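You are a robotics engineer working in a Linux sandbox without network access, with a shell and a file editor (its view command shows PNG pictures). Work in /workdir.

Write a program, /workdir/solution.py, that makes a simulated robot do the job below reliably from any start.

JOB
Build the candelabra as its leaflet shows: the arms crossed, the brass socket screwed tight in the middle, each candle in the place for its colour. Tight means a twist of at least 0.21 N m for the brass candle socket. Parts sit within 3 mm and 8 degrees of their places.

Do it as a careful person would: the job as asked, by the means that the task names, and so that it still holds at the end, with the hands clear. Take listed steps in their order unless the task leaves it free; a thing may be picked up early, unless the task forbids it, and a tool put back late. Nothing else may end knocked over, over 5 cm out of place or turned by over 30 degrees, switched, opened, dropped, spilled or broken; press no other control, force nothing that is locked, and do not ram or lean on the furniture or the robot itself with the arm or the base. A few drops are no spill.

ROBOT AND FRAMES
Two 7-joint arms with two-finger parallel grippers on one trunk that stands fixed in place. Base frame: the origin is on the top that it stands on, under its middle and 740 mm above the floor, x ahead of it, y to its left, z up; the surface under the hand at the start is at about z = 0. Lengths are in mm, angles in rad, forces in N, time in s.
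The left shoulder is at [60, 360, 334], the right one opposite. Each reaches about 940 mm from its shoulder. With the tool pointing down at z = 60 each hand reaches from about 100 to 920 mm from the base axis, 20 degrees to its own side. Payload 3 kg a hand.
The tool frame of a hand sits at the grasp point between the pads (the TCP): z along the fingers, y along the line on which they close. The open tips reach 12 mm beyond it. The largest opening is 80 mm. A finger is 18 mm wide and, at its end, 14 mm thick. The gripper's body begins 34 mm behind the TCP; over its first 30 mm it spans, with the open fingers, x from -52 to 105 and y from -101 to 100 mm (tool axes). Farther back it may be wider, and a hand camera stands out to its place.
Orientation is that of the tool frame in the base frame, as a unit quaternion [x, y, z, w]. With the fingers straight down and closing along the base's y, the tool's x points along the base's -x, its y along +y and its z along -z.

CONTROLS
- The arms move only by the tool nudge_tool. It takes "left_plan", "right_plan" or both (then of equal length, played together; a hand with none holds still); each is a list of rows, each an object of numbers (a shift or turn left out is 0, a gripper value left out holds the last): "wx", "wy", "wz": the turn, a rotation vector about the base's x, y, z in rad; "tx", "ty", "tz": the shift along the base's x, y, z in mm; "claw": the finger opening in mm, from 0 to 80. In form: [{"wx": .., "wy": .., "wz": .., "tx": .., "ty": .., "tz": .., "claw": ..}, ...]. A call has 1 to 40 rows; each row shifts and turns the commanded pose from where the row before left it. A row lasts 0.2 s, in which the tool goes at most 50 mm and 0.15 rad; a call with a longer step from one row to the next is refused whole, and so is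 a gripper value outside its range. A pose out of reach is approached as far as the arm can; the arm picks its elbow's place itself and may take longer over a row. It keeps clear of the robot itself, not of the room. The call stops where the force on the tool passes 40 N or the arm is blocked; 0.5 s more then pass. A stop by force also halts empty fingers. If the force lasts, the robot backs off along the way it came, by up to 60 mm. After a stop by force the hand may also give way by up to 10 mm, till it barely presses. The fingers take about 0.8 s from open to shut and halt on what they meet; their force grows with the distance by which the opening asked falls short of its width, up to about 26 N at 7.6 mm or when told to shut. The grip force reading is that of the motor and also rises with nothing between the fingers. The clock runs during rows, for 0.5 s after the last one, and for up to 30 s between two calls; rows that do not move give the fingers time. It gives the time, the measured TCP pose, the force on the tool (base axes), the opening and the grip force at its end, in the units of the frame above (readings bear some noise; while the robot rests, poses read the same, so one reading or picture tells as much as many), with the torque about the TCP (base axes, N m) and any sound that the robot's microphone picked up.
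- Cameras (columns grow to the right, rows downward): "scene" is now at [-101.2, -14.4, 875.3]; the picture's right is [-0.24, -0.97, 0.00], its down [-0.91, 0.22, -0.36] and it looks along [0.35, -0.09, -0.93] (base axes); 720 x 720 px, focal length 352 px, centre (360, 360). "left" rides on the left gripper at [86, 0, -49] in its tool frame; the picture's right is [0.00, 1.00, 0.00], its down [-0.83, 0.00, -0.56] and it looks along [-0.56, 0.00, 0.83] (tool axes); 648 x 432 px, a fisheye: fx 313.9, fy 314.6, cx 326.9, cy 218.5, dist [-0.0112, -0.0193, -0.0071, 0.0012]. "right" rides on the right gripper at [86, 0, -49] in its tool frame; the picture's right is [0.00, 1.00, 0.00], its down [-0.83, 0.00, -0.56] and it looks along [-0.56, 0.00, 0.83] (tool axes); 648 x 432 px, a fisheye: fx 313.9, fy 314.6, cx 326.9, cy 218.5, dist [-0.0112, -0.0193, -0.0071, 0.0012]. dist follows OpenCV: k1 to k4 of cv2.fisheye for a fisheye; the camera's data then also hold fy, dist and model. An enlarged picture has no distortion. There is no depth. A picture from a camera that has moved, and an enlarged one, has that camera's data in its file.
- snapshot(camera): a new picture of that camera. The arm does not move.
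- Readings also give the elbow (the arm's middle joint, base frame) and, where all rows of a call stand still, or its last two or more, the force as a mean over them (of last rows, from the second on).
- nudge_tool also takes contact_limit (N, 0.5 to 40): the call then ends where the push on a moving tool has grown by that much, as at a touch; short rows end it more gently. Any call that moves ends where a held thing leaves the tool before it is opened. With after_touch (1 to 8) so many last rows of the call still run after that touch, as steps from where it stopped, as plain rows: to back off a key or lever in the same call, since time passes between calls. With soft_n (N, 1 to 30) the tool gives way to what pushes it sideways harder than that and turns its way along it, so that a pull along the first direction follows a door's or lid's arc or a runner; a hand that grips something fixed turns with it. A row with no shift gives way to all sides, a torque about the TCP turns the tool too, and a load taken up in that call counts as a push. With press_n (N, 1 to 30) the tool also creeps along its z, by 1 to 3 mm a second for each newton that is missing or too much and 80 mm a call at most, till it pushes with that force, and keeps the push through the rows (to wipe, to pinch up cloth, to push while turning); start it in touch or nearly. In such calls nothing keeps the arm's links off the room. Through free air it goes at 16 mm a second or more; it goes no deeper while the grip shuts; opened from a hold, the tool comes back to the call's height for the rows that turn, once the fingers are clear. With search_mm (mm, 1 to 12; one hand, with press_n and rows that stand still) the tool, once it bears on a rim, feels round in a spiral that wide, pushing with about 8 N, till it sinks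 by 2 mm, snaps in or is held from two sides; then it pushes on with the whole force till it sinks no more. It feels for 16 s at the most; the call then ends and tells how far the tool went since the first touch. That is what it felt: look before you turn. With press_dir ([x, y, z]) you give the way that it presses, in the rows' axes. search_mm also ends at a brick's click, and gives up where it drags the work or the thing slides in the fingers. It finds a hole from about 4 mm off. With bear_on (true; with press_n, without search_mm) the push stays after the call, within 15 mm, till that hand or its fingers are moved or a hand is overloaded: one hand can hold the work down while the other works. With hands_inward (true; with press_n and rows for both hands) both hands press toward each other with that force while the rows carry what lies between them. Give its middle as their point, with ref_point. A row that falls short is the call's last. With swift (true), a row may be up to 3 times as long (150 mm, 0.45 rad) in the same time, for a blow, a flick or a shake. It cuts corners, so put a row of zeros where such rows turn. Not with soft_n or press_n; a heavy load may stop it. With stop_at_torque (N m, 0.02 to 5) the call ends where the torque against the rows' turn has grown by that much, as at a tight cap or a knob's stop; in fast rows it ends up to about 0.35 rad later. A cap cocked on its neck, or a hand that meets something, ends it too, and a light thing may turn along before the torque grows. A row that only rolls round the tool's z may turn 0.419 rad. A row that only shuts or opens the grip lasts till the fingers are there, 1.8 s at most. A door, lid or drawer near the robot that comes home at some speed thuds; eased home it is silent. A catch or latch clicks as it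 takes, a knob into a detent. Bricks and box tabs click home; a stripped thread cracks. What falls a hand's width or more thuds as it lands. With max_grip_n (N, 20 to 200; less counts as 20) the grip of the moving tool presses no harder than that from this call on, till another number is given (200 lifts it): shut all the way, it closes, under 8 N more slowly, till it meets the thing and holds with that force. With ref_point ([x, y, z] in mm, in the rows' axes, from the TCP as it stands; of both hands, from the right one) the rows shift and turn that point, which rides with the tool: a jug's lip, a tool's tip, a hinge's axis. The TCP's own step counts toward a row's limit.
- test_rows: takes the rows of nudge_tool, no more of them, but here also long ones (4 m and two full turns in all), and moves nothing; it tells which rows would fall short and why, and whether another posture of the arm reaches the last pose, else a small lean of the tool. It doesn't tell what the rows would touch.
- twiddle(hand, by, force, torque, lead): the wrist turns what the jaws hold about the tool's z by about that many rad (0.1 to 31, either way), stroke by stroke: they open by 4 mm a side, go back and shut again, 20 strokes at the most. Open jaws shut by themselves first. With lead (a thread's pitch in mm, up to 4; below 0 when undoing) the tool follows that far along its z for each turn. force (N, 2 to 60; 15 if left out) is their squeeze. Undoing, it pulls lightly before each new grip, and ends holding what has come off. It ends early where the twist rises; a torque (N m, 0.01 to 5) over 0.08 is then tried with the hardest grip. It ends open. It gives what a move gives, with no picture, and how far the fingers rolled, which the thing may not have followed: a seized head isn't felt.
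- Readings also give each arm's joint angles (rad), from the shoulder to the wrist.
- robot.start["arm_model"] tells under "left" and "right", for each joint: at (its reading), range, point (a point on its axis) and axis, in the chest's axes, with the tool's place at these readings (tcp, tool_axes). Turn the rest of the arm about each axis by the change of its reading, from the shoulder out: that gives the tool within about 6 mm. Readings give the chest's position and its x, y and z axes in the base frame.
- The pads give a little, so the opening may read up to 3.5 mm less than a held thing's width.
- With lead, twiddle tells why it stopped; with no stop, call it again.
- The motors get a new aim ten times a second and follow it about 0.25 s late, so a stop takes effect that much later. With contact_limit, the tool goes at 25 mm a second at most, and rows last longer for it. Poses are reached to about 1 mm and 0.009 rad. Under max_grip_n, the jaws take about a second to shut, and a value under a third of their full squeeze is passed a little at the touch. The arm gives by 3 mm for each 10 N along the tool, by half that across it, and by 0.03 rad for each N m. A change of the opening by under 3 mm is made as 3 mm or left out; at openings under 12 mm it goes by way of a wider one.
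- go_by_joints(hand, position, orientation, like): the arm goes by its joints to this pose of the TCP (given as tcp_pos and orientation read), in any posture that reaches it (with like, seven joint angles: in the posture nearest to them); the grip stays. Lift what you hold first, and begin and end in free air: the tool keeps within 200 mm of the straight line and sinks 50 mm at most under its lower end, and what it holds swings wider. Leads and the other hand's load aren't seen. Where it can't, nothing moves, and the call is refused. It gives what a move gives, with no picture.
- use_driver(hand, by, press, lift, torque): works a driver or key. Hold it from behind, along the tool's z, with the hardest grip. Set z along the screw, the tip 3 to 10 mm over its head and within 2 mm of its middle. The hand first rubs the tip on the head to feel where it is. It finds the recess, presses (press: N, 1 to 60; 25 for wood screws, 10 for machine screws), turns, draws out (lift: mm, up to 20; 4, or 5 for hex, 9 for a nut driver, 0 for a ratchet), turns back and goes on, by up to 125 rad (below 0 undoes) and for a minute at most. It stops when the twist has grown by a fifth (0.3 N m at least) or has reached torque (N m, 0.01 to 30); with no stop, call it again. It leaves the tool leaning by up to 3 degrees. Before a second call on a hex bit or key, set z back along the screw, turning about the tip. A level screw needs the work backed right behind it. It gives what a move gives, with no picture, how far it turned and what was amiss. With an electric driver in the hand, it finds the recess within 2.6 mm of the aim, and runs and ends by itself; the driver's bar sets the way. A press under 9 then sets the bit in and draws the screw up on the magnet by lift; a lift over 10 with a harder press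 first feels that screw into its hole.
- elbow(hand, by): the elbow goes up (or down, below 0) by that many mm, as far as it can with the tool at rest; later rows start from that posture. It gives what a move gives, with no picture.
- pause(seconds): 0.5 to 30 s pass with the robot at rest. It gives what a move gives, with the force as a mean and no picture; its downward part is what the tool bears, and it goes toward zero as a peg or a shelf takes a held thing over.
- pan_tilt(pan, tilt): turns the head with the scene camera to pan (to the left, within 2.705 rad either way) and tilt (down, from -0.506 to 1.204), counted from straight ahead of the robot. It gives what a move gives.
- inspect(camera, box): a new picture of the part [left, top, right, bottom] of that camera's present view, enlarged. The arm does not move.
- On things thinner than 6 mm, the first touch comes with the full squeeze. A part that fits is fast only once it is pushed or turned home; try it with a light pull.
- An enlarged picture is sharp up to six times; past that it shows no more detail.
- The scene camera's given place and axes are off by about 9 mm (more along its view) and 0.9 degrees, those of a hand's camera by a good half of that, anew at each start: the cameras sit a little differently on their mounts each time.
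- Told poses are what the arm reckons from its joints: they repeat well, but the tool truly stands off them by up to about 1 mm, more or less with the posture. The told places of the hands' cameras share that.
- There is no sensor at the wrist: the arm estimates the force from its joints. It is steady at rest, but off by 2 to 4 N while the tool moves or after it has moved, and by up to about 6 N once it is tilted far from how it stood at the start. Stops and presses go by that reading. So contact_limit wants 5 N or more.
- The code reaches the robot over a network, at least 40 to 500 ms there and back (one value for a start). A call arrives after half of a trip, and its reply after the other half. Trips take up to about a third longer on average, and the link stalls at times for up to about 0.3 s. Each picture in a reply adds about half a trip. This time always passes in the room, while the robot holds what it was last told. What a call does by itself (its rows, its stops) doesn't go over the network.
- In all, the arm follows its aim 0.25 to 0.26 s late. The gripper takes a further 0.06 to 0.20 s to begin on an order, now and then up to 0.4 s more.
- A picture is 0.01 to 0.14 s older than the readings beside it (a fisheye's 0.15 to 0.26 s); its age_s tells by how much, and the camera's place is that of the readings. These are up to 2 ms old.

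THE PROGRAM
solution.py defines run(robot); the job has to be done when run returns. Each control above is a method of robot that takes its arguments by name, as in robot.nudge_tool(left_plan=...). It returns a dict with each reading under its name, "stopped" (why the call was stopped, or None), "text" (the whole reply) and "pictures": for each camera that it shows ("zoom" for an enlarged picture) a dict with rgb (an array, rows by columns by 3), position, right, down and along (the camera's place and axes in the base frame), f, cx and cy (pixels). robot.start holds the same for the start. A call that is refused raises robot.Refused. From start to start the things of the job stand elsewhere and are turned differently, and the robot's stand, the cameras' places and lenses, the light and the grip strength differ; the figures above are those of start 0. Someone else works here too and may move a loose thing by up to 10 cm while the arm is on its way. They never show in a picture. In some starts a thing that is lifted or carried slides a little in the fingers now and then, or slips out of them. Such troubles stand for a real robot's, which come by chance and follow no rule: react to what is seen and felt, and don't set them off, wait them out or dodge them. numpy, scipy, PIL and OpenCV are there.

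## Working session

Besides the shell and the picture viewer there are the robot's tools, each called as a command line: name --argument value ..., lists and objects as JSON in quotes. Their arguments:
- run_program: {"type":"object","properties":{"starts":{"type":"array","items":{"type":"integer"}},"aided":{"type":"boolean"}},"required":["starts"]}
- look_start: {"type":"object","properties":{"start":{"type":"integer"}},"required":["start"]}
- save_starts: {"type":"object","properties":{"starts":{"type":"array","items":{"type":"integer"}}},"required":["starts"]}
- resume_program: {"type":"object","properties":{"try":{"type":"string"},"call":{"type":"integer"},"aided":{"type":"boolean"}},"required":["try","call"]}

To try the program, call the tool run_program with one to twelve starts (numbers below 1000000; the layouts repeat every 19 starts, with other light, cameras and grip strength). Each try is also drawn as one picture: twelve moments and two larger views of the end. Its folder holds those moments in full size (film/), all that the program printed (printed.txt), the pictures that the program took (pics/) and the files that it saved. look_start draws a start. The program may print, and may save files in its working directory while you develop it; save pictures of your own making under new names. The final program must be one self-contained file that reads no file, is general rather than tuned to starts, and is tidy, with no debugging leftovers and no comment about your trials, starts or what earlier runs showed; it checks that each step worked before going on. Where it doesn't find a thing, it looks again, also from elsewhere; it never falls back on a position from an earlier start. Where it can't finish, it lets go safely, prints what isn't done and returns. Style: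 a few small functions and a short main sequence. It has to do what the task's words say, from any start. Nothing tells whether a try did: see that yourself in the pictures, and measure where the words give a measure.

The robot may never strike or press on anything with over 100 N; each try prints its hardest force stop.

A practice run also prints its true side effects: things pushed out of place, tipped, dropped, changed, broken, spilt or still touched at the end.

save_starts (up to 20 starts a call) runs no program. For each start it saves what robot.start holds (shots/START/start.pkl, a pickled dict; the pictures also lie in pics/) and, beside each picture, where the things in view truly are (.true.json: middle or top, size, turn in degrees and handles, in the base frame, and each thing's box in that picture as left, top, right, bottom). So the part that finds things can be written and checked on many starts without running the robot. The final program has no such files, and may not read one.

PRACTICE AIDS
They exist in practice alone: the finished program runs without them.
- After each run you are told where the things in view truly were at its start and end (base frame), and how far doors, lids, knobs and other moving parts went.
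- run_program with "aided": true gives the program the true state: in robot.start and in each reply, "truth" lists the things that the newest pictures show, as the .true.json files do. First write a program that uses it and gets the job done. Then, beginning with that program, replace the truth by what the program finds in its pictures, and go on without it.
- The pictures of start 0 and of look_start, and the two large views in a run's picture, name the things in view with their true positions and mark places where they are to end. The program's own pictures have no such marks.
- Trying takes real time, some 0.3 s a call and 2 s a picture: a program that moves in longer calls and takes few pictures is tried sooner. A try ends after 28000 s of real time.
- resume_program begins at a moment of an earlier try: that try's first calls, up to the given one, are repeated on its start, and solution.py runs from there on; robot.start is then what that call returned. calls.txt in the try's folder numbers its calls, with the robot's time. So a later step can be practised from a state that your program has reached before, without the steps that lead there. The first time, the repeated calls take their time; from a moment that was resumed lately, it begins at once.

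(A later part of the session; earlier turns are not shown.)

run_program --starts '[161,162,163,164,165,166,167,168,169,170,176,195]'

```text
start 161: the program ran to its end; ended at 1347 s after 866 calls; force stops 0; side effects: none; picture: runs/028_start161/film.png
truly, at the start (base frame, mm): candelabra foot middle [196.0, -3.0, 67.0], turned 162.0 degrees; long wooden bead middle [222.0, -129.0, 17.0], turned 122.0 degrees; long candle arm middle [74.0, 171.0, 13.0], turned 145.0 degrees; round wooden bead middle [553.0, 350.0, 13.0], turned -132.0 degrees; short candle arm middle [537.0, 48.0, 13.0], turned -4.0 degrees; brass collar middle [539.0, 123.0, 6.0], turned -4.0 degrees; drip pan middle [153.0, -187.0, 5.0], turned -70.0 degrees; silver candle socket middle [401.0, -134.0, 20.0], turned 19.0 degrees; drip pan middle [305.0, -514.0, 5.0], turned 2.0 degrees; silver candle socket middle [315.0, -333.0, 20.0], turned -65.0 degrees; drip pan middle [229.0, -195.0, 5.0], turned 5.0 degrees; silver candle socket middle [264.0, -277.0, 20.0], turned -119.0 degrees; drip pan middle [320.0, -150.0, 5.0], turned -59.0 degrees; silver candle socket middle [294.0, -391.0, 20.0], turned 39.0 degrees; red dinner candle middle [350.0, 255.0, 50.0], turned -89.0 degrees; cream dinner candle middle [349.0, 347.0, 50.0], turned -89.0 degrees
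truly, at the end (base frame, mm): candelabra foot middle [197.0, -3.0, 67.0], turned 162.0 degrees; long wooden bead middle [198.0, -2.0, 47.0], turned 163.0 degrees; long candle arm middle [197.0, -3.0, 76.0], turned -111.0 degrees; round wooden bead middle [198.0, -3.0, 86.0], turned 119.0 degrees; short candle arm middle [197.0, -3.0, 111.0], turned -20.0 degrees; brass collar middle [197.0, -3.0, 114.0], turned 4.0 degrees; drip pan middle [162.0, -97.0, 77.0], turned -71.0 degrees; drip pan middle [133.0, 20.0, 112.0], turned -104.0 degrees; silver candle socket middle [232.0, 91.0, 96.0], turned 103.0 degrees; drip pan middle [262.0, -26.0, 112.0], turned -94.0 degrees; silver candle socket middle [134.0, 20.0, 131.0], turned -175.0 degrees; drip pan middle [232.0, 91.0, 77.0], turned -90.0 degrees; silver candle socket middle [162.0, -97.0, 96.0], turned 70.0 degrees; drip pan middle [198.0, -3.0, 124.0], turned -79.0 degrees; silver candle socket middle [262.0, -27.0, 131.0], turned -85.0 degrees; red dinner candle middle [197.0, -4.0, 186.0], turned -139.0 degrees
sim 1346 setbacks 0

start 162: the program ran to its end; ended at 1596 s after 1165 calls; force stops 0; side effects: none; picture: runs/028_start162/film.png
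truly, at the start (base frame, mm): candelabra foot middle [196.0, -193.0, 67.0], turned 143.0 degrees; long wooden bead middle [232.0, -58.0, 17.0], turned -106.0 degrees; long candle arm middle [255.0, 130.0, 13.0], turned -90.0 degrees; round wooden bead middle [481.0, -185.0, 13.0], turned -56.0 degrees; short candle arm middle [333.0, 88.0, 13.0], turned -63.0 degrees; brass collar middle [356.0, 287.0, 6.0], turned -176.0 degrees; drip pan middle [147.0, -40.0, 5.0], turned 32.0 degrees; drip pan middle [384.0, -580.0, 5.0], turned -179.0 degrees; silver candle socket middle [453.0, -85.0, 20.0], turned -113.0 degrees; silver candle socket middle [320.0, -213.0, 20.0], turned -158.0 degrees; drip pan middle [390.0, -280.0, 5.0], turned -90.0 degrees; silver candle socket middle [265.0, -413.0, 20.0], turned -157.0 degrees; drip pan middle [408.0, -175.0, 5.0], turned 170.0 degrees; silver candle socket middle [441.0, -491.0, 20.0], turned 79.0 degrees; red dinner candle middle [450.0, 114.0, 50.0], turned -85.0 degrees; cream dinner candle middle [443.0, 205.0, 50.0], turned -85.0 degrees
truly, at the end (base frame, mm): candelabra foot middle [270.0, -140.0, 67.0], turned 165.0 degrees; long wooden bead middle [270.0, -141.0, 47.0], turned -108.0 degrees; long candle arm middle [270.0, -140.0, 76.0], turned -20.0 degrees; round wooden bead middle [270.0, -141.0, 86.0], turned -30.0 degrees; short candle arm middle [270.0, -140.0, 111.0], turned -108.0 degrees; brass collar middle [271.0, -141.0, 114.0], turned 165.0 degrees; drip pan middle [364.0, -175.0, 77.0], turned -17.0 degrees; drip pan middle [177.0, -106.0, 77.0], turned -121.0 degrees; silver candle socket middle [365.0, -174.0, 96.0], turned -147.0 degrees; drip pan middle [250.0, -205.0, 112.0], turned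 -67.0 degrees; silver candle socket middle [176.0, -106.0, 96.0], turned -42.0 degrees; drip pan middle [270.0, -141.0, 124.0], turned -125.0 degrees; silver candle socket middle [250.0, -205.0, 131.0], turned 33.0 degrees; drip pan middle [291.0, -75.0, 112.0], turned -163.0 degrees; silver candle socket middle [291.0, -75.0, 131.0], turned 137.0 degrees; red dinner candle middle [270.0, -140.0, 186.0], turned -123.0 degrees
sim 1595 setbacks 4

start 163: the program ran to its end; ended at 1624 s after 1082 calls; force stops 0; side effects: none; picture: runs/028_start163/film.png
truly, at the start (base frame, mm): candelabra foot middle [273.0, -45.0, 67.0], turned -3.0 degrees; long wooden bead middle [448.0, 0.0, 17.0], turned 0.0 degrees; long candle arm middle [219.0, 331.0, 13.0], turned -55.0 degrees; round wooden bead middle [555.0, 372.0, 13.0], turned -116.0 degrees; short candle arm middle [140.0, 27.0, 13.0], turned 82.0 degrees; brass collar middle [522.0, 254.0, 6.0], turned -144.0 degrees; drip pan middle [151.0, -163.0, 5.0], turned -72.0 degrees; drip pan middle [252.0, -494.0, 5.0], turned -53.0 degrees; silver candle socket middle [538.0, -62.0, 20.0], turned 92.0 degrees; drip pan middle [190.0, -246.0, 5.0], turned -86.0 degrees; silver candle socket middle [364.0, -290.0, 20.0], turned 55.0 degrees; drip pan middle [421.0, -146.0, 5.0], turned -75.0 degrees; silver candle socket middle [426.0, -363.0, 20.0], turned 126.0 degrees; drip pan middle [339.0, -212.0, 5.0], turned -139.0 degrees; silver candle socket middle [376.0, -433.0, 20.0], turned -83.0 degrees; red dinner candle middle [421.0, 244.0, 50.0], turned -103.0 degrees
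truly, at the end (base frame, mm): candelabra foot middle [275.0, -59.0, 67.0], turned -12.0 degrees; long wooden bead middle [275.0, -59.0, 47.0], turned -31.0 degrees; long candle arm middle [275.0, -59.0, 76.0], turned 82.0 degrees; round wooden bead middle [275.0, -59.0, 86.0], turned 176.0 degrees; short candle arm middle [275.0, -59.0, 111.0], turned 168.0 degrees; brass collar middle [275.0, -59.0, 114.0], turned -153.0 degrees; drip pan middle [262.0, -158.0, 77.0], turned -98.0 degrees; drip pan middle [209.0, -45.0, 112.0], turned 48.0 degrees; silver candle socket middle [288.0, 40.0, 96.0], turned 83.0 degrees; drip pan middle [342.0, -73.0, 112.0], turned 92.0 degrees; silver candle socket middle [262.0, -158.0, 96.0], turned 61.0 degrees; drip pan middle [275.0, -59.0, 124.0], turned -173.0 degrees; silver candle socket middle [209.0, -45.0, 131.0], turned 162.0 degrees; drip pan middle [289.0, 40.0, 77.0], turned -147.0 degrees; silver candle socket middle [342.0, -72.0, 131.0], turned 101.0 degrees; red dinner candle middle [275.0, -59.0, 186.0], turned 173.0 degrees
sim 1623 setbacks 4

start 164: the program ran to its end; ended at 1262 s after 931 calls; force stops 0; side effects: none; picture: runs/028_start164/film.png
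truly, at the start (base frame, mm): candelabra foot middle [230.0, -44.0, 67.0], turned 144.0 degrees; long wooden bead middle [299.0, -254.0, 17.0], turned 110.0 degrees; long candle arm middle [331.0, 222.0, 13.0], turned -87.0 degrees; round wooden bead middle [606.0, -9.0, 13.0], turned -85.0 degrees; short candle arm middle [151.0, 165.0, 13.0], turned -46.0 degrees; brass collar middle [423.0, -8.0, 6.0], turned 18.0 degrees; drip pan middle [283.0, -324.0, 5.0], turned -112.0 degrees; drip pan middle [274.0, -492.0, 5.0], turned 34.0 degrees; silver candle socket middle [425.0, -104.0, 20.0], turned -168.0 degrees; silver candle socket middle [204.0, -319.0, 20.0], turned 160.0 degrees; drip pan middle [371.0, -491.0, 5.0], turned 23.0 degrees; silver candle socket middle [378.0, -385.0, 20.0], turned 93.0 degrees; drip pan middle [387.0, -190.0, 5.0], turned 59.0 degrees; silver candle socket middle [426.0, -404.0, 20.0], turned -154.0 degrees; red dinner candle middle [407.0, 162.0, 50.0], turned -87.0 degrees; cream dinner candle middle [402.0, 254.0, 50.0], turned -87.0 degrees
truly, at the end (base frame, mm): candelabra foot middle [271.0, -140.0, 67.0], turned 120.0 degrees; long wooden bead middle [270.0, -140.0, 47.0], turned 154.0 degrees; long candle arm middle [271.0, -141.0, 76.0], turned -60.0 degrees; round wooden bead middle [271.0, -140.0, 86.0], turned -131.0 degrees; short candle arm middle [271.0, -140.0, 111.0], turned 30.0 degrees; brass collar middle [271.0, -140.0, 114.0], turned -85.0 degrees; drip pan middle [272.0, -140.0, 124.0], turned -70.0 degrees; drip pan middle [330.0, -107.0, 112.0], turned -165.0 degrees; silver candle socket middle [330.0, -107.0, 131.0], turned -140.0 degrees; drip pan middle [212.0, -174.0, 112.0], turned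 51.0 degrees; silver candle socket middle [220.0, -54.0, 96.0], turned 175.0 degrees; drip pan middle [221.0, -55.0, 77.0], turned -7.0 degrees; silver candle socket middle [321.0, -227.0, 96.0], turned -29.0 degrees; drip pan middle [321.0, -227.0, 77.0], turned 14.0 degrees; silver candle socket middle [212.0, -173.0, 131.0], turned 176.0 degrees; red dinner candle middle [271.0, -140.0, 186.0], turned 179.0 degrees
sim 1262 setbacks 1

start 165: the program ran to its end; ended at 1198 s after 919 calls; force stops 0; side effects: none; picture: runs/028_start165/film.png
truly, at the start (base frame, mm): candelabra foot middle [145.0, -104.0, 67.0], turned -73.0 degrees; long wooden bead middle [490.0, -91.0, 17.0], turned -73.0 degrees; long candle arm middle [270.0, 120.0, 13.0], turned -90.0 degrees; round wooden bead middle [289.0, -61.0, 13.0], turned -107.0 degrees; short candle arm middle [315.0, 130.0, 13.0], turned -90.0 degrees; brass collar middle [403.0, 49.0, 6.0], turned -131.0 degrees; drip pan middle [413.0, -162.0, 5.0], turned -165.0 degrees; drip pan middle [252.0, -394.0, 5.0], turned 49.0 degrees; silver candle socket middle [350.0, -304.0, 20.0], turned 91.0 degrees; drip pan middle [215.0, -578.0, 5.0], turned -5.0 degrees; silver candle socket middle [386.0, -229.0, 20.0], turned 152.0 degrees; drip pan middle [199.0, -484.0, 5.0], turned 43.0 degrees; silver candle socket middle [368.0, -436.0, 20.0], turned 178.0 degrees; drip pan middle [333.0, -155.0, 5.0], turned 47.0 degrees; silver candle socket middle [297.0, -631.0, 20.0], turned -136.0 degrees; red dinner candle middle [506.0, 140.0, 50.0], turned -71.0 degrees
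truly, at the end (base frame, mm): candelabra foot middle [390.0, -61.0, 67.0], turned -60.0 degrees; long wooden bead middle [390.0, -61.0, 47.0], turned -50.0 degrees; long candle arm middle [390.0, -61.0, 76.0], turned 24.0 degrees; round wooden bead middle [390.0, -61.0, 86.0], turned -85.0 degrees; short candle arm middle [390.0, -61.0, 111.0], turned -67.0 degrees; brass collar middle [391.0, -62.0, 114.0], turned -109.0 degrees; drip pan middle [391.0, -62.0, 124.0], turned -173.0 degrees; drip pan middle [365.0, 1.0, 112.0], turned -78.0 degrees; silver candle socket middle [482.0, -20.0, 96.0], turned 69.0 degrees; drip pan middle [299.0, -102.0, 77.0], turned -72.0 degrees; silver candle socket middle [299.0, -102.0, 96.0], turned 130.0 degrees; drip pan middle [417.0, -124.0, 112.0], turned -99.0 degrees; silver candle socket middle [417.0, -124.0, 131.0], turned 109.0 degrees; drip pan middle [482.0, -20.0, 77.0], turned 42.0 degrees; silver candle socket middle [364.0, 1.0, 131.0], turned 52.0 degrees; red dinner candle middle [390.0, -62.0, 186.0], turned -142.0 degrees
sim 1198 setbacks 0

start 166: the program ran to its end; ended at 1211 s after 933 calls; force stops 0; side effects: none; picture: runs/028_start166/film.png
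truly, at the start (base frame, mm): candelabra foot middle [373.0, -104.0, 67.0], turned 169.0 degrees; long wooden bead middle [347.0, 195.0, 17.0], turned -85.0 degrees; long candle arm middle [293.0, 181.0, 13.0], turned -85.0 degrees; round wooden bead middle [113.0, -178.0, 13.0], turned 16.0 degrees; short candle arm middle [37.0, 143.0, 13.0], turned 30.0 degrees; brass collar middle [237.0, 91.0, 6.0], turned -13.0 degrees; drip pan middle [257.0, -87.0, 5.0], turned -178.0 degrees; drip pan middle [291.0, -296.0, 5.0], turned 123.0 degrees; silver candle socket middle [362.0, -298.0, 20.0], turned -126.0 degrees; drip pan middle [286.0, -599.0, 5.0], turned 31.0 degrees; silver candle socket middle [355.0, -208.0, 20.0], turned 142.0 degrees; drip pan middle [430.0, -608.0, 5.0], turned 129.0 degrees; silver candle socket middle [454.0, -326.0, 20.0], turned 29.0 degrees; drip pan middle [249.0, -200.0, 5.0], turned -68.0 degrees; silver candle socket middle [397.0, -444.0, 20.0], turned 177.0 degrees; red dinner candle middle [436.0, 149.0, 50.0], turned -73.0 degrees
truly, at the end (base frame, mm): candelabra foot middle [373.0, -104.0, 67.0], turned 168.0 degrees; long wooden bead middle [373.0, -104.0, 47.0], turned -67.0 degrees; long candle arm middle [373.0, -104.0, 76.0], turned 169.0 degrees; round wooden bead middle [373.0, -104.0, 86.0], turned 126.0 degrees; short candle arm middle [373.0, -104.0, 111.0], turned 79.0 degrees; brass collar middle [373.0, -103.0, 114.0], turned -9.0 degrees; drip pan middle [373.0, -103.0, 124.0], turned -145.0 degrees; drip pan middle [471.0, -123.0, 77.0], turned 97.0 degrees; silver candle socket middle [275.0, -85.0, 96.0], turned -108.0 degrees; drip pan middle [360.0, -170.0, 112.0], turned -26.0 degrees; silver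 candle socket middle [359.0, -171.0, 131.0], turned 146.0 degrees; drip pan middle [386.0, -37.0, 112.0], turned -152.0 degrees; silver candle socket middle [471.0, -123.0, 96.0], turned 65.0 degrees; drip pan middle [275.0, -85.0, 77.0], turned -93.0 degrees; silver candle socket middle [386.0, -37.0, 131.0], turned -103.0 degrees; red dinner candle middle [373.0, -104.0, 186.0], turned -145.0 degrees
sim 1210 setbacks 2

start 167: the program ran to its end; ended at 1136 s after 884 calls; force stops 0; side effects: none; picture: runs/028_start167/film.png
truly, at the start (base frame, mm): candelabra foot middle [298.0, 47.0, 67.0], turned -84.0 degrees; long wooden bead middle [525.0, 247.0, 17.0], turned -120.0 degrees; long candle arm middle [264.0, 249.0, 13.0], turned -91.0 degrees; round wooden bead middle [185.0, 417.0, 13.0], turned -91.0 degrees; short candle arm middle [312.0, 310.0, 13.0], turned -90.0 degrees; brass collar middle [520.0, 382.0, 6.0], turned -56.0 degrees; drip pan middle [416.0, -84.0, 5.0], turned 146.0 degrees; drip pan middle [440.0, 40.0, 5.0], turned -147.0 degrees; silver candle socket middle [186.0, 62.0, 20.0], turned -151.0 degrees; drip pan middle [165.0, -36.0, 5.0], turned -20.0 degrees; silver candle socket middle [377.0, -187.0, 20.0], turned 161.0 degrees; drip pan middle [420.0, -426.0, 5.0], turned 113.0 degrees; silver candle socket middle [283.0, -229.0, 20.0], turned -25.0 degrees; drip pan middle [141.0, -253.0, 5.0], turned -103.0 degrees; silver candle socket middle [206.0, -297.0, 20.0], turned -22.0 degrees; red dinner candle middle [425.0, 287.0, 50.0], turned -80.0 degrees
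truly, at the end (base frame, mm): candelabra foot middle [298.0, 47.0, 67.0], turned -84.0 degrees; long wooden bead middle [298.0, 47.0, 47.0], turned -112.0 degrees; long candle arm middle [299.0, 47.0, 76.0], turned -173.0 degrees; round wooden bead middle [299.0, 47.0, 86.0], turned 81.0 degrees; short candle arm middle [298.0, 47.0, 111.0], turned -85.0 degrees; brass collar middle [298.0, 46.0, 114.0], turned -106.0 degrees; drip pan middle [398.0, 59.0, 77.0], turned 49.0 degrees; drip pan middle [298.0, 46.0, 124.0], turned -172.0 degrees; silver candle socket middle [199.0, 34.0, 96.0], turned -143.0 degrees; drip pan middle [304.0, -22.0, 112.0], turned 120.0 degrees; silver candle socket middle [292.0, 115.0, 131.0], turned -164.0 degrees; drip pan middle [292.0, 115.0, 112.0], turned -166.0 degrees; silver candle socket middle [398.0, 59.0, 96.0], turned -33.0 degrees; drip pan middle [200.0, 34.0, 77.0], turned 10.0 degrees; silver candle socket middle [304.0, -21.0, 131.0], turned -74.0 degrees; red dinner candle middle [298.0, 46.0, 186.0], turned -97.0 degrees
sim 1135 setbacks 1

start 168: the program ran to its end; ended at 1267 s after 844 calls; force stops 0; side effects: none; picture: runs/028_start168/film.png
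truly, at the start (base frame, mm): candelabra foot middle [231.0, 9.0, 67.0], turned 124.0 degrees; long wooden bead middle [285.0, 154.0, 17.0], turned -66.0 degrees; long candle arm middle [485.0, 61.0, 13.0], turned -158.0 degrees; round wooden bead middle [233.0, 153.0, 13.0], turned -8.0 degrees; short candle arm middle [358.0, 308.0, 13.0], turned -92.0 degrees; brass collar middle [210.0, 305.0, 6.0], turned -156.0 degrees; drip pan middle [308.0, -167.0, 5.0], turned -35.0 degrees; drip pan middle [168.0, -206.0, 5.0], turned -52.0 degrees; silver candle socket middle [542.0, -48.0, 20.0], turned 89.0 degrees; drip pan middle [335.0, -503.0, 5.0], turned -37.0 degrees; silver candle socket middle [396.0, -254.0, 20.0], turned 41.0 degrees; drip pan middle [409.0, -67.0, 5.0], turned -19.0 degrees; silver candle socket middle [413.0, -317.0, 20.0], turned -122.0 degrees; drip pan middle [224.0, -409.0, 5.0], turned 51.0 degrees; silver candle socket middle [464.0, -409.0, 20.0], turned 6.0 degrees; red dinner candle middle [450.0, 250.0, 50.0], turned -90.0 degrees
truly, at the end (base frame, mm): candelabra foot middle [232.0, 10.0, 67.0], turned 124.0 degrees; long wooden bead middle [231.0, 10.0, 47.0], turned -17.0 degrees; long candle arm middle [232.0, 10.0, 76.0], turned -58.0 degrees; round wooden bead middle [232.0, 11.0, 86.0], turned -146.0 degrees; short candle arm middle [232.0, 10.0, 111.0], turned 30.0 degrees; brass collar middle [231.0, 11.0, 114.0], turned -83.0 degrees; drip pan middle [284.0, -75.0, 77.0], turned -65.0 degrees; drip pan middle [173.0, -24.0, 112.0], turned -82.0 degrees; silver candle socket middle [284.0, -75.0, 96.0], turned 136.0 degrees; drip pan middle [180.0, 95.0, 77.0], turned -159.0 degrees; silver candle socket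 middle [172.0, -24.0, 131.0], turned -35.0 degrees; drip pan middle [233.0, 10.0, 124.0], turned -6.0 degrees; silver candle socket middle [290.0, 44.0, 131.0], turned -62.0 degrees; drip pan middle [291.0, 44.0, 112.0], turned -23.0 degrees; silver candle socket middle [179.0, 96.0, 96.0], turned 81.0 degrees; red dinner candle middle [232.0, 10.0, 186.0], turned -109.0 degrees
sim 1267 setbacks 1

start 169: the program ran to its end; ended at 1697 s after 1072 calls; force stops 0; side effects: none; picture: runs/028_start169/film.png
truly, at the start (base frame, mm): candelabra foot middle [155.0, -66.0, 67.0], turned -87.0 degrees; long wooden bead middle [167.0, 247.0, 17.0], turned 114.0 degrees; long candle arm middle [66.0, 122.0, 13.0], turned -180.0 degrees; round wooden bead middle [187.0, 184.0, 13.0], turned -28.0 degrees; short candle arm middle [401.0, 417.0, 13.0], turned 158.0 degrees; brass collar middle [353.0, 19.0, 6.0], turned 89.0 degrees; drip pan middle [251.0, -374.0, 5.0], turned 27.0 degrees; drip pan middle [255.0, -456.0, 5.0], turned -87.0 degrees; silver candle socket middle [232.0, -163.0, 20.0], turned -117.0 degrees; drip pan middle [197.0, -291.0, 5.0], turned 146.0 degrees; silver candle socket middle [346.0, -265.0, 20.0], turned -62.0 degrees; drip pan middle [173.0, -207.0, 5.0], turned 177.0 degrees; silver candle socket middle [286.0, -218.0, 20.0], turned -162.0 degrees; drip pan middle [349.0, -129.0, 5.0], turned 66.0 degrees; silver candle socket middle [346.0, -375.0, 20.0], turned -115.0 degrees; red dinner candle middle [394.0, 226.0, 50.0], turned -54.0 degrees
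truly, at the end (base frame, mm): candelabra foot middle [251.0, 100.0, 67.0], turned -60.0 degrees; long wooden bead middle [251.0, 100.0, 47.0], turned -42.0 degrees; long candle arm middle [251.0, 100.0, 76.0], turned 25.0 degrees; round wooden bead middle [251.0, 99.0, 86.0], turned -50.0 degrees; short candle arm middle [251.0, 100.0, 111.0], turned 115.0 degrees; drip pan middle [280.0, 39.0, 112.0], turned 141.0 degrees; drip pan middle [222.0, 162.0, 112.0], turned -91.0 degrees; silver candle socket middle [342.0, 142.0, 96.0], turned -136.0 degrees; drip pan middle [251.0, 99.0, 124.0], turned 64.0 degrees; silver candle socket middle [280.0, 39.0, 131.0], turned -83.0 degrees; drip pan middle [160.0, 58.0, 77.0], turned 128.0 degrees; silver candle socket middle [160.0, 58.0, 96.0], turned 73.0 degrees; drip pan middle [342.0, 142.0, 77.0], turned -134.0 degrees; silver candle socket middle [222.0, 162.0, 131.0], turned 1.0 degrees; red dinner candle middle [251.0, 99.0, 186.0], turned -82.0 degrees; cream dinner candle middle [222.0, 161.0, 174.0], turned -95.0 degrees
sim 1696 setbacks 2

start 170: the program ran to its end; ended at 1235 s after 942 calls; force stops 0; side effects: none; picture: runs/028_start170/film.png
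truly, at the start (base frame, mm): candelabra foot middle [437.0, -110.0, 67.0], turned 91.0 degrees; long wooden bead middle [511.0, 78.0, 17.0], turned -72.0 degrees; long candle arm middle [113.0, -46.0, 13.0], turned -100.0 degrees; round wooden bead middle [589.0, -124.0, 13.0], turned -105.0 degrees; short candle arm middle [170.0, 216.0, 13.0], turned 1.0 degrees; brass collar middle [533.0, 318.0, 6.0], turned 124.0 degrees; drip pan middle [175.0, -381.0, 5.0], turned -83.0 degrees; drip pan middle [245.0, -183.0, 5.0], turned -76.0 degrees; silver candle socket middle [337.0, -122.0, 20.0], turned 132.0 degrees; drip pan middle [269.0, -489.0, 5.0], turned -32.0 degrees; silver candle socket middle [413.0, -415.0, 20.0], turned 13.0 degrees; drip pan middle [370.0, -557.0, 5.0], turned -138.0 degrees; silver candle socket middle [461.0, -457.0, 20.0], turned 178.0 degrees; drip pan middle [412.0, -255.0, 5.0], turned -157.0 degrees; silver candle socket middle [282.0, -635.0, 20.0], turned -2.0 degrees; red dinner candle middle [388.0, 144.0, 50.0], turned -98.0 degrees
truly, at the end (base frame, mm): candelabra foot middle [437.0, -111.0, 67.0], turned 91.0 degrees; long wooden bead middle [437.0, -111.0, 47.0], turned -118.0 degrees; long candle arm middle [437.0, -111.0, 76.0], turned -91.0 degrees; round wooden bead middle [437.0, -110.0, 86.0], turned 29.0 degrees; short candle arm middle [437.0, -111.0, 111.0], turned 179.0 degrees; brass collar middle [436.0, -111.0, 114.0], turned 122.0 degrees; drip pan middle [505.0, -112.0, 112.0], turned 156.0 degrees; drip pan middle [438.0, -111.0, 124.0], turned -33.0 degrees; silver candle socket middle [437.0, -11.0, 96.0], turned 161.0 degrees; drip pan middle [369.0, -109.0, 112.0], turned 12.0 degrees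; silver candle socket middle [369.0, -110.0, 131.0], turned 42.0 degrees; drip pan middle [435.0, -211.0, 77.0], turned -34.0 degrees; silver candle socket middle [435.0, -211.0, 96.0], turned -107.0 degrees; drip pan middle [437.0, -11.0, 77.0], turned -165.0 degrees; silver candle socket middle [505.0, -112.0, 131.0], turned 101.0 degrees; red dinner candle middle [437.0, -111.0, 186.0], turned -150.0 degrees
sim 1235 setbacks 3

start 176: the program ran to its end; ended at 1179 s after 945 calls; force stops 0; side effects: none; picture: runs/028_start176/film.png
truly, at the start (base frame, mm): candelabra foot middle [310.0, -223.0, 67.0], turned 175.0 degrees; long wooden bead middle [397.0, -42.0, 17.0], turned -47.0 degrees; long candle arm middle [204.0, 241.0, 13.0], turned 68.0 degrees; round wooden bead middle [287.0, 19.0, 13.0], turned 27.0 degrees; short candle arm middle [335.0, 203.0, 13.0], turned -89.0 degrees; brass collar middle [536.0, 256.0, 6.0], turned -158.0 degrees; drip pan middle [204.0, 23.0, 5.0], turned 132.0 degrees; drip pan middle [339.0, -337.0, 5.0], turned -38.0 degrees; silver candle socket middle [191.0, -224.0, 20.0], turned 36.0 degrees; drip pan middle [316.0, -493.0, 5.0], turned 88.0 degrees; silver candle socket middle [439.0, -282.0, 20.0], turned 134.0 degrees; drip pan middle [497.0, -77.0, 5.0], turned -148.0 degrees; silver candle socket middle [467.0, -368.0, 20.0], turned -91.0 degrees; drip pan middle [222.0, -62.0, 5.0], turned 103.0 degrees; silver candle socket middle [348.0, -564.0, 20.0], turned 95.0 degrees; red dinner candle middle [464.0, 109.0, 50.0], turned -82.0 degrees
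truly, at the end (base frame, mm): candelabra foot middle [310.0, -223.0, 67.0], turned 175.0 degrees; long wooden bead middle [310.0, -223.0, 47.0], turned -82.0 degrees; long candle arm middle [310.0, -223.0, 76.0], turned -93.0 degrees; round wooden bead middle [310.0, -223.0, 86.0], turned 67.0 degrees; short candle arm middle [310.0, -223.0, 111.0], turned 173.0 degrees; brass collar middle [310.0, -223.0, 114.0], turned -150.0 degrees; drip pan middle [304.0, -322.0, 77.0], turned 9.0 degrees; drip pan middle [378.0, -231.0, 112.0], turned 60.0 degrees; silver candle socket middle [316.0, -123.0, 96.0], turned -73.0 degrees; drip pan middle [242.0, -215.0, 112.0], turned 157.0 degrees; silver candle socket middle [304.0, -323.0, 96.0], turned 85.0 degrees; drip pan middle [310.0, -223.0, 124.0], turned -155.0 degrees; silver candle socket middle [378.0, -231.0, 131.0], turned -109.0 degrees; drip pan middle [316.0, -123.0, 77.0], turned 81.0 degrees; silver candle socket middle [243.0, -214.0, 131.0], turned 131.0 degrees; red dinner candle middle [310.0, -223.0, 186.0], turned -96.0 degrees
sim 1179 setbacks 1

start 195: the program ran to its end; ended at 1256 s after 966 calls; force stops 0; side effects: none; picture: runs/028_start195/film.png
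truly, at the start (base frame, mm): candelabra foot middle [310.0, -223.0, 67.0], turned 175.0 degrees; long wooden bead middle [397.0, -42.0, 17.0], turned -47.0 degrees; long candle arm middle [204.0, 241.0, 13.0], turned 68.0 degrees; round wooden bead middle [287.0, 19.0, 13.0], turned 27.0 degrees; short candle arm middle [335.0, 203.0, 13.0], turned -89.0 degrees; brass collar middle [536.0, 256.0, 6.0], turned -158.0 degrees; drip pan middle [204.0, 23.0, 5.0], turned 132.0 degrees; drip pan middle [339.0, -337.0, 5.0], turned -38.0 degrees; silver candle socket middle [191.0, -224.0, 20.0], turned 36.0 degrees; drip pan middle [316.0, -493.0, 5.0], turned 88.0 degrees; silver candle socket middle [439.0, -282.0, 20.0], turned 134.0 degrees; drip pan middle [497.0, -77.0, 5.0], turned -148.0 degrees; silver candle socket middle [467.0, -368.0, 20.0], turned -91.0 degrees; drip pan middle [222.0, -62.0, 5.0], turned 103.0 degrees; silver candle socket middle [348.0, -564.0, 20.0], turned 95.0 degrees; red dinner candle middle [464.0, 109.0, 50.0], turned -82.0 degrees
truly, at the end (base frame, mm): candelabra foot middle [310.0, -223.0, 67.0], turned 175.0 degrees; long wooden bead middle [309.0, -223.0, 47.0], turned -98.0 degrees; long candle arm middle [310.0, -223.0, 76.0], turned -96.0 degrees; round wooden bead middle [310.0, -223.0, 86.0], turned 66.0 degrees; short candle arm middle [310.0, -223.0, 111.0], turned -7.0 degrees; brass collar middle [310.0, -224.0, 114.0], turned -150.0 degrees; drip pan middle [299.0, -322.0, 77.0], turned 7.0 degrees; drip pan middle [378.0, -232.0, 112.0], turned 59.0 degrees; silver candle socket middle [320.0, -123.0, 96.0], turned -76.0 degrees; drip pan middle [242.0, -215.0, 112.0], turned 157.0 degrees; silver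 candle socket middle [300.0, -322.0, 96.0], turned 68.0 degrees; drip pan middle [311.0, -224.0, 124.0], turned -140.0 degrees; silver candle socket middle [243.0, -215.0, 131.0], turned -98.0 degrees; drip pan middle [320.0, -123.0, 77.0], turned 83.0 degrees; silver candle socket middle [378.0, -232.0, 131.0], turned 148.0 degrees; red dinner candle middle [310.0, -223.0, 186.0], turned -97.0 degrees
sim 1255 setbacks 1
```

View /workdir/runs/028_start165/film.png

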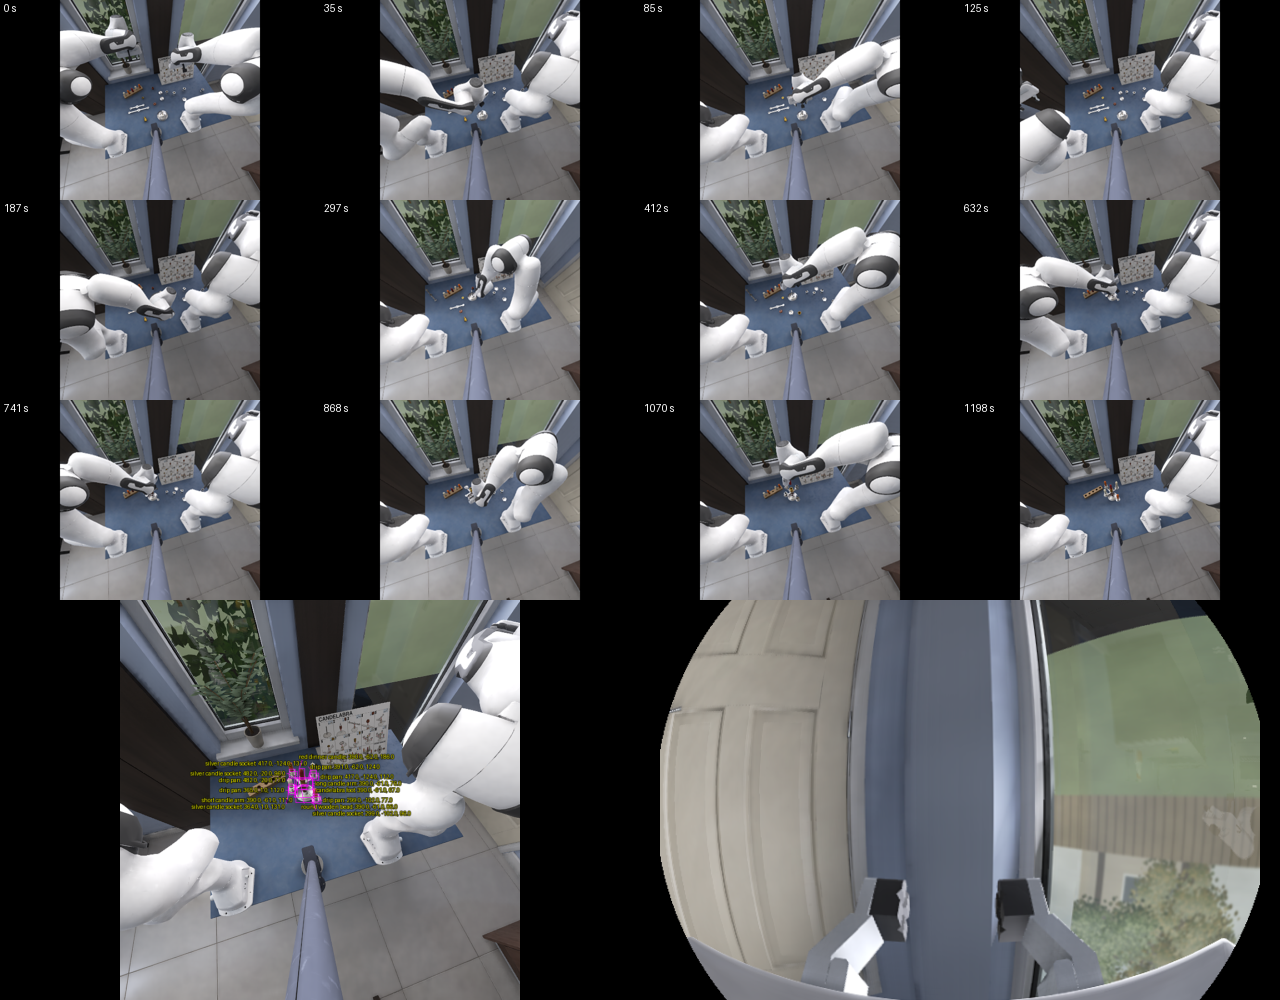

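```bash
cd /workdir/dev; ./ev 028 162 163 164 166 167 168 169 170 176 195 | grep -v aside; ls ../runs/028_start165 ../runs/028_start165/film
```

```text
== 162
42 ! the foot is not where it was
59 ! the foot is not where it was
234 SLIDE right drip pan at [94 -466] -> [234 -466 0 ]
683 ! the drip pan slipped out of the fingers
850 ! the drip pan slipped out of the fingers
== 163
606 ! the drip pan slipped out of the fingers
916 ! the orange candle slipped out of the fingers
942 ! the orange candle is not where it was
966 SLIDE left orange candle at [603 245 ] -> [533 105 10 ]
1020 ! the place for the orange candle is not where it was
== 164
32 ! the foot is not where it was
180 SLIDE left long arm at [330 222] -> [330 292 0 ]
== 166
159 ! the left arm did not get through
191 ! the left arm did not get through
== 167
212 ! the silver socket is not where it was
== 168
686 ! the red candle slipped out of the fingers
== 169
642 ! the left arm did not get through
686 ! the left arm did not get through
== 170
178 ! the drip pan slipped out of the fingers
389 ! the short arm slipped out of the fingers
459 ! the drip pan slipped out of the fingers
== 176
764 ! the silver socket is not where it was
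== 195
315 ! the short arm is not where it was
336 SLIDE right short arm at [388 196 ] -> [318 196 0 ]
../runs/028_start165:
calls.txt
ck
film
film.png
log.pkl
log.txt
ov
pics
printed.txt
solution.py

../runs/028_start165/film:
00_0s.png
01_35s.png
02_85s.png
03_125s.png
04_187s.png
05_297s.png
06_412s.png
07_632s.png
08_741s.png
09_868s.png
10_1070s.png
11_1198s.png
```

```bash
cd /workdir/dev; grep -E "orient_|sighted (LONG|SHORT)_ARM|FILL|SCREW|measure_peg" ../runs/028_start165/log.txt | cut -c1-150 | grep -v "fit measure_peg" | head -70
```

```text
  88   88.0| FILL 0 long bead
  97  105.1|    fit orient_stem peg pic 97 [ 144.64 -103.69    0.14] yaw 0.397 lean 0.000 moved [-0.46 -0.57  0.14] seen 0.69
 164  202.0|    fit orient_stem peg pic 164 [389.93 -60.9    0.04] yaw 0.421 lean 0.000 moved [-0.07 -0.9   0.04] seen 0.72
 319  413.5|    refine measure_peg FOOT [390.59 -60.47   0.13] yaw 0.517 lean 0.001 moved [-0.04 -0.04  0.26] seen 0.60
 324  423.6| FILL 1 long arm
 345  450.0|    refine measure_peg FOOT [390.   -61.33  -0.11] yaw 0.445 lean 0.002 moved [-0.04  0.01  0.19] seen 0.57
 350  461.9|    fit sighted LONG_ARM pic 350 [389.63 -61.08  64.1 ] yaw 0.442 lean 0.002 moved [-0.45  0.01  0.2 ] seen 0.37
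 350  461.9| FILL 2 round bead
 369  486.8|    refine measure_peg FOOT [390.61 -60.27  -0.03] yaw 0.456 lean 0.001 moved [-0.03 -0.08  0.35] seen 0.53
 374  496.3| FILL 3 short arm
 393  514.5|    refine measure_peg FOOT [390.51 -60.17   0.  ] yaw 1.991 lean 0.001 moved [-0.04  0.07 -0.14] seen 0.53
 398  525.5|    fit sighted SHORT_ARM pic 398 [390.38 -60.56  99.08] yaw 1.991 lean 0.002 moved [ 0.02 -0.37  0.18] seen 0.39
 398  525.5| FILL 4 brass collar
 420  550.0|    refine measure_peg FOOT [390.06 -61.62  -0.37] yaw 0.405 lean 0.002 moved [-0.04 -0.07  0.05] seen 0.47
 425  557.5| FILL 5 drip pan
 445  576.2|    refine measure_peg FOOT [390.27 -61.57  -0.21] yaw 0.452 lean 0.002 moved [ 0.02 -0.07 -0.09] seen 0.62
 450  582.6| FILL 6 brass socket
 470  598.9|    refine measure_peg FOOT [390.14 -61.32  -0.14] yaw 0.421 lean 0.001 moved [-0.01 -0.05  0.31] seen 0.50
 475  604.7| SCREW 
 573  803.9|    fit orient_arm LONG_ARM pic 573 [389.9  -61.87  63.68] yaw 0.423 lean 0.000 moved [-0.18 -0.59 -0.22] seen 0.57
 574  803.9|    fit orient_arm SHORT_ARM pic 574 [389.85 -61.78  98.71] yaw 1.968 lean 0.000 moved [-0.23 -0.5  -0.19] seen 0.56
 574  803.9| FILL 7 drip pan
 595  829.5|    refine measure_peg peg [482.38 -20.48  64.67] yaw 0.423 lean 0.000 moved [0.3  0.1  0.56] seen 0.41
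 600  836.4| FILL 8 drip pan
 624  863.3|    refine measure_peg peg [ 298.86 -101.71   63.87] yaw 0.416 lean 0.000 moved [-0.11  0.16  0.08] seen 0.36
 629  870.0| FILL 9 drip pan
 655  897.8|    refine measure_peg peg [364.35   1.53  99.15] yaw 1.968 lean 0.000 moved [-0.03 -0.06  0.25] seen 0.53
 660  904.5| FILL 10 drip pan
 681  929.5|    refine measure_peg peg [ 416.44 -123.75   99.12] yaw 1.963 lean 0.000 moved [-0.02  0.    0.05] seen 0.54
 686  936.4| FILL 11 silver socket
 708  963.3|    refine measure_peg peg [481.91 -20.72  73.  ] yaw 0.417 lean 0.001 moved [ 0.02 -0.04 -0.17] seen 0.46
 713  969.4| FILL 12 silver socket
 732  988.9|    refine measure_peg peg [ 298.53 -102.2    73.05] yaw 0.414 lean 0.001 moved [ 0.05  0.11 -0.17] seen 0.60
 737  995.0| FILL 13 silver socket
 760 1020.3|    refine measure_peg peg [364.92   1.32 108.15] yaw 1.967 lean 0.000 moved [-0.09 -0.04  0.07] seen 0.50
 765 1027.2| FILL 14 silver socket
 789 1050.4|    refine measure_peg peg [ 417.01 -124.02  108.11] yaw 1.948 lean 0.000 moved [-0.01  0.   -0.03] seen 0.55
 794 1056.7| FILL 15 red candle
 812 1072.8|    refine measure_peg BRASS_SOCKET [390.41 -61.15 122.47] yaw 0.401 lean 0.001 moved [-0.05  0.09 -0.05] seen 0.49
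 817 1079.9| FILL 16 cream candle
 835 1095.5|    refine measure_peg SILVER_SOCKET [364.5    1.36 111.18] yaw 1.981 lean 0.001 moved [-0.29  0.1  -0.06] seen 0.43
 840 1102.9| FILL 17 cream candle
 859 1121.2|    refine measure_peg SILVER_SOCKET [ 417.19 -123.58  111.18] yaw 1.964 lean 0.002 moved [-0.03  0.08 -0.04] seen 0.50
 864 1128.3| FILL 18 orange candle
 883 1146.9|    refine measure_peg SILVER_SOCKET [482.07 -20.77  76.28] yaw 0.422 lean 0.001 moved [ 0.03 -0.02  0.23] seen 0.53
 888 1154.0| FILL 19 orange candle
 911 1183.6|    refine measure_peg SILVER_SOCKET [ 298.94 -102.53   76.37] yaw 0.414 lean 0.002 moved [-0.   -0.34  0.29] seen 0.43
```

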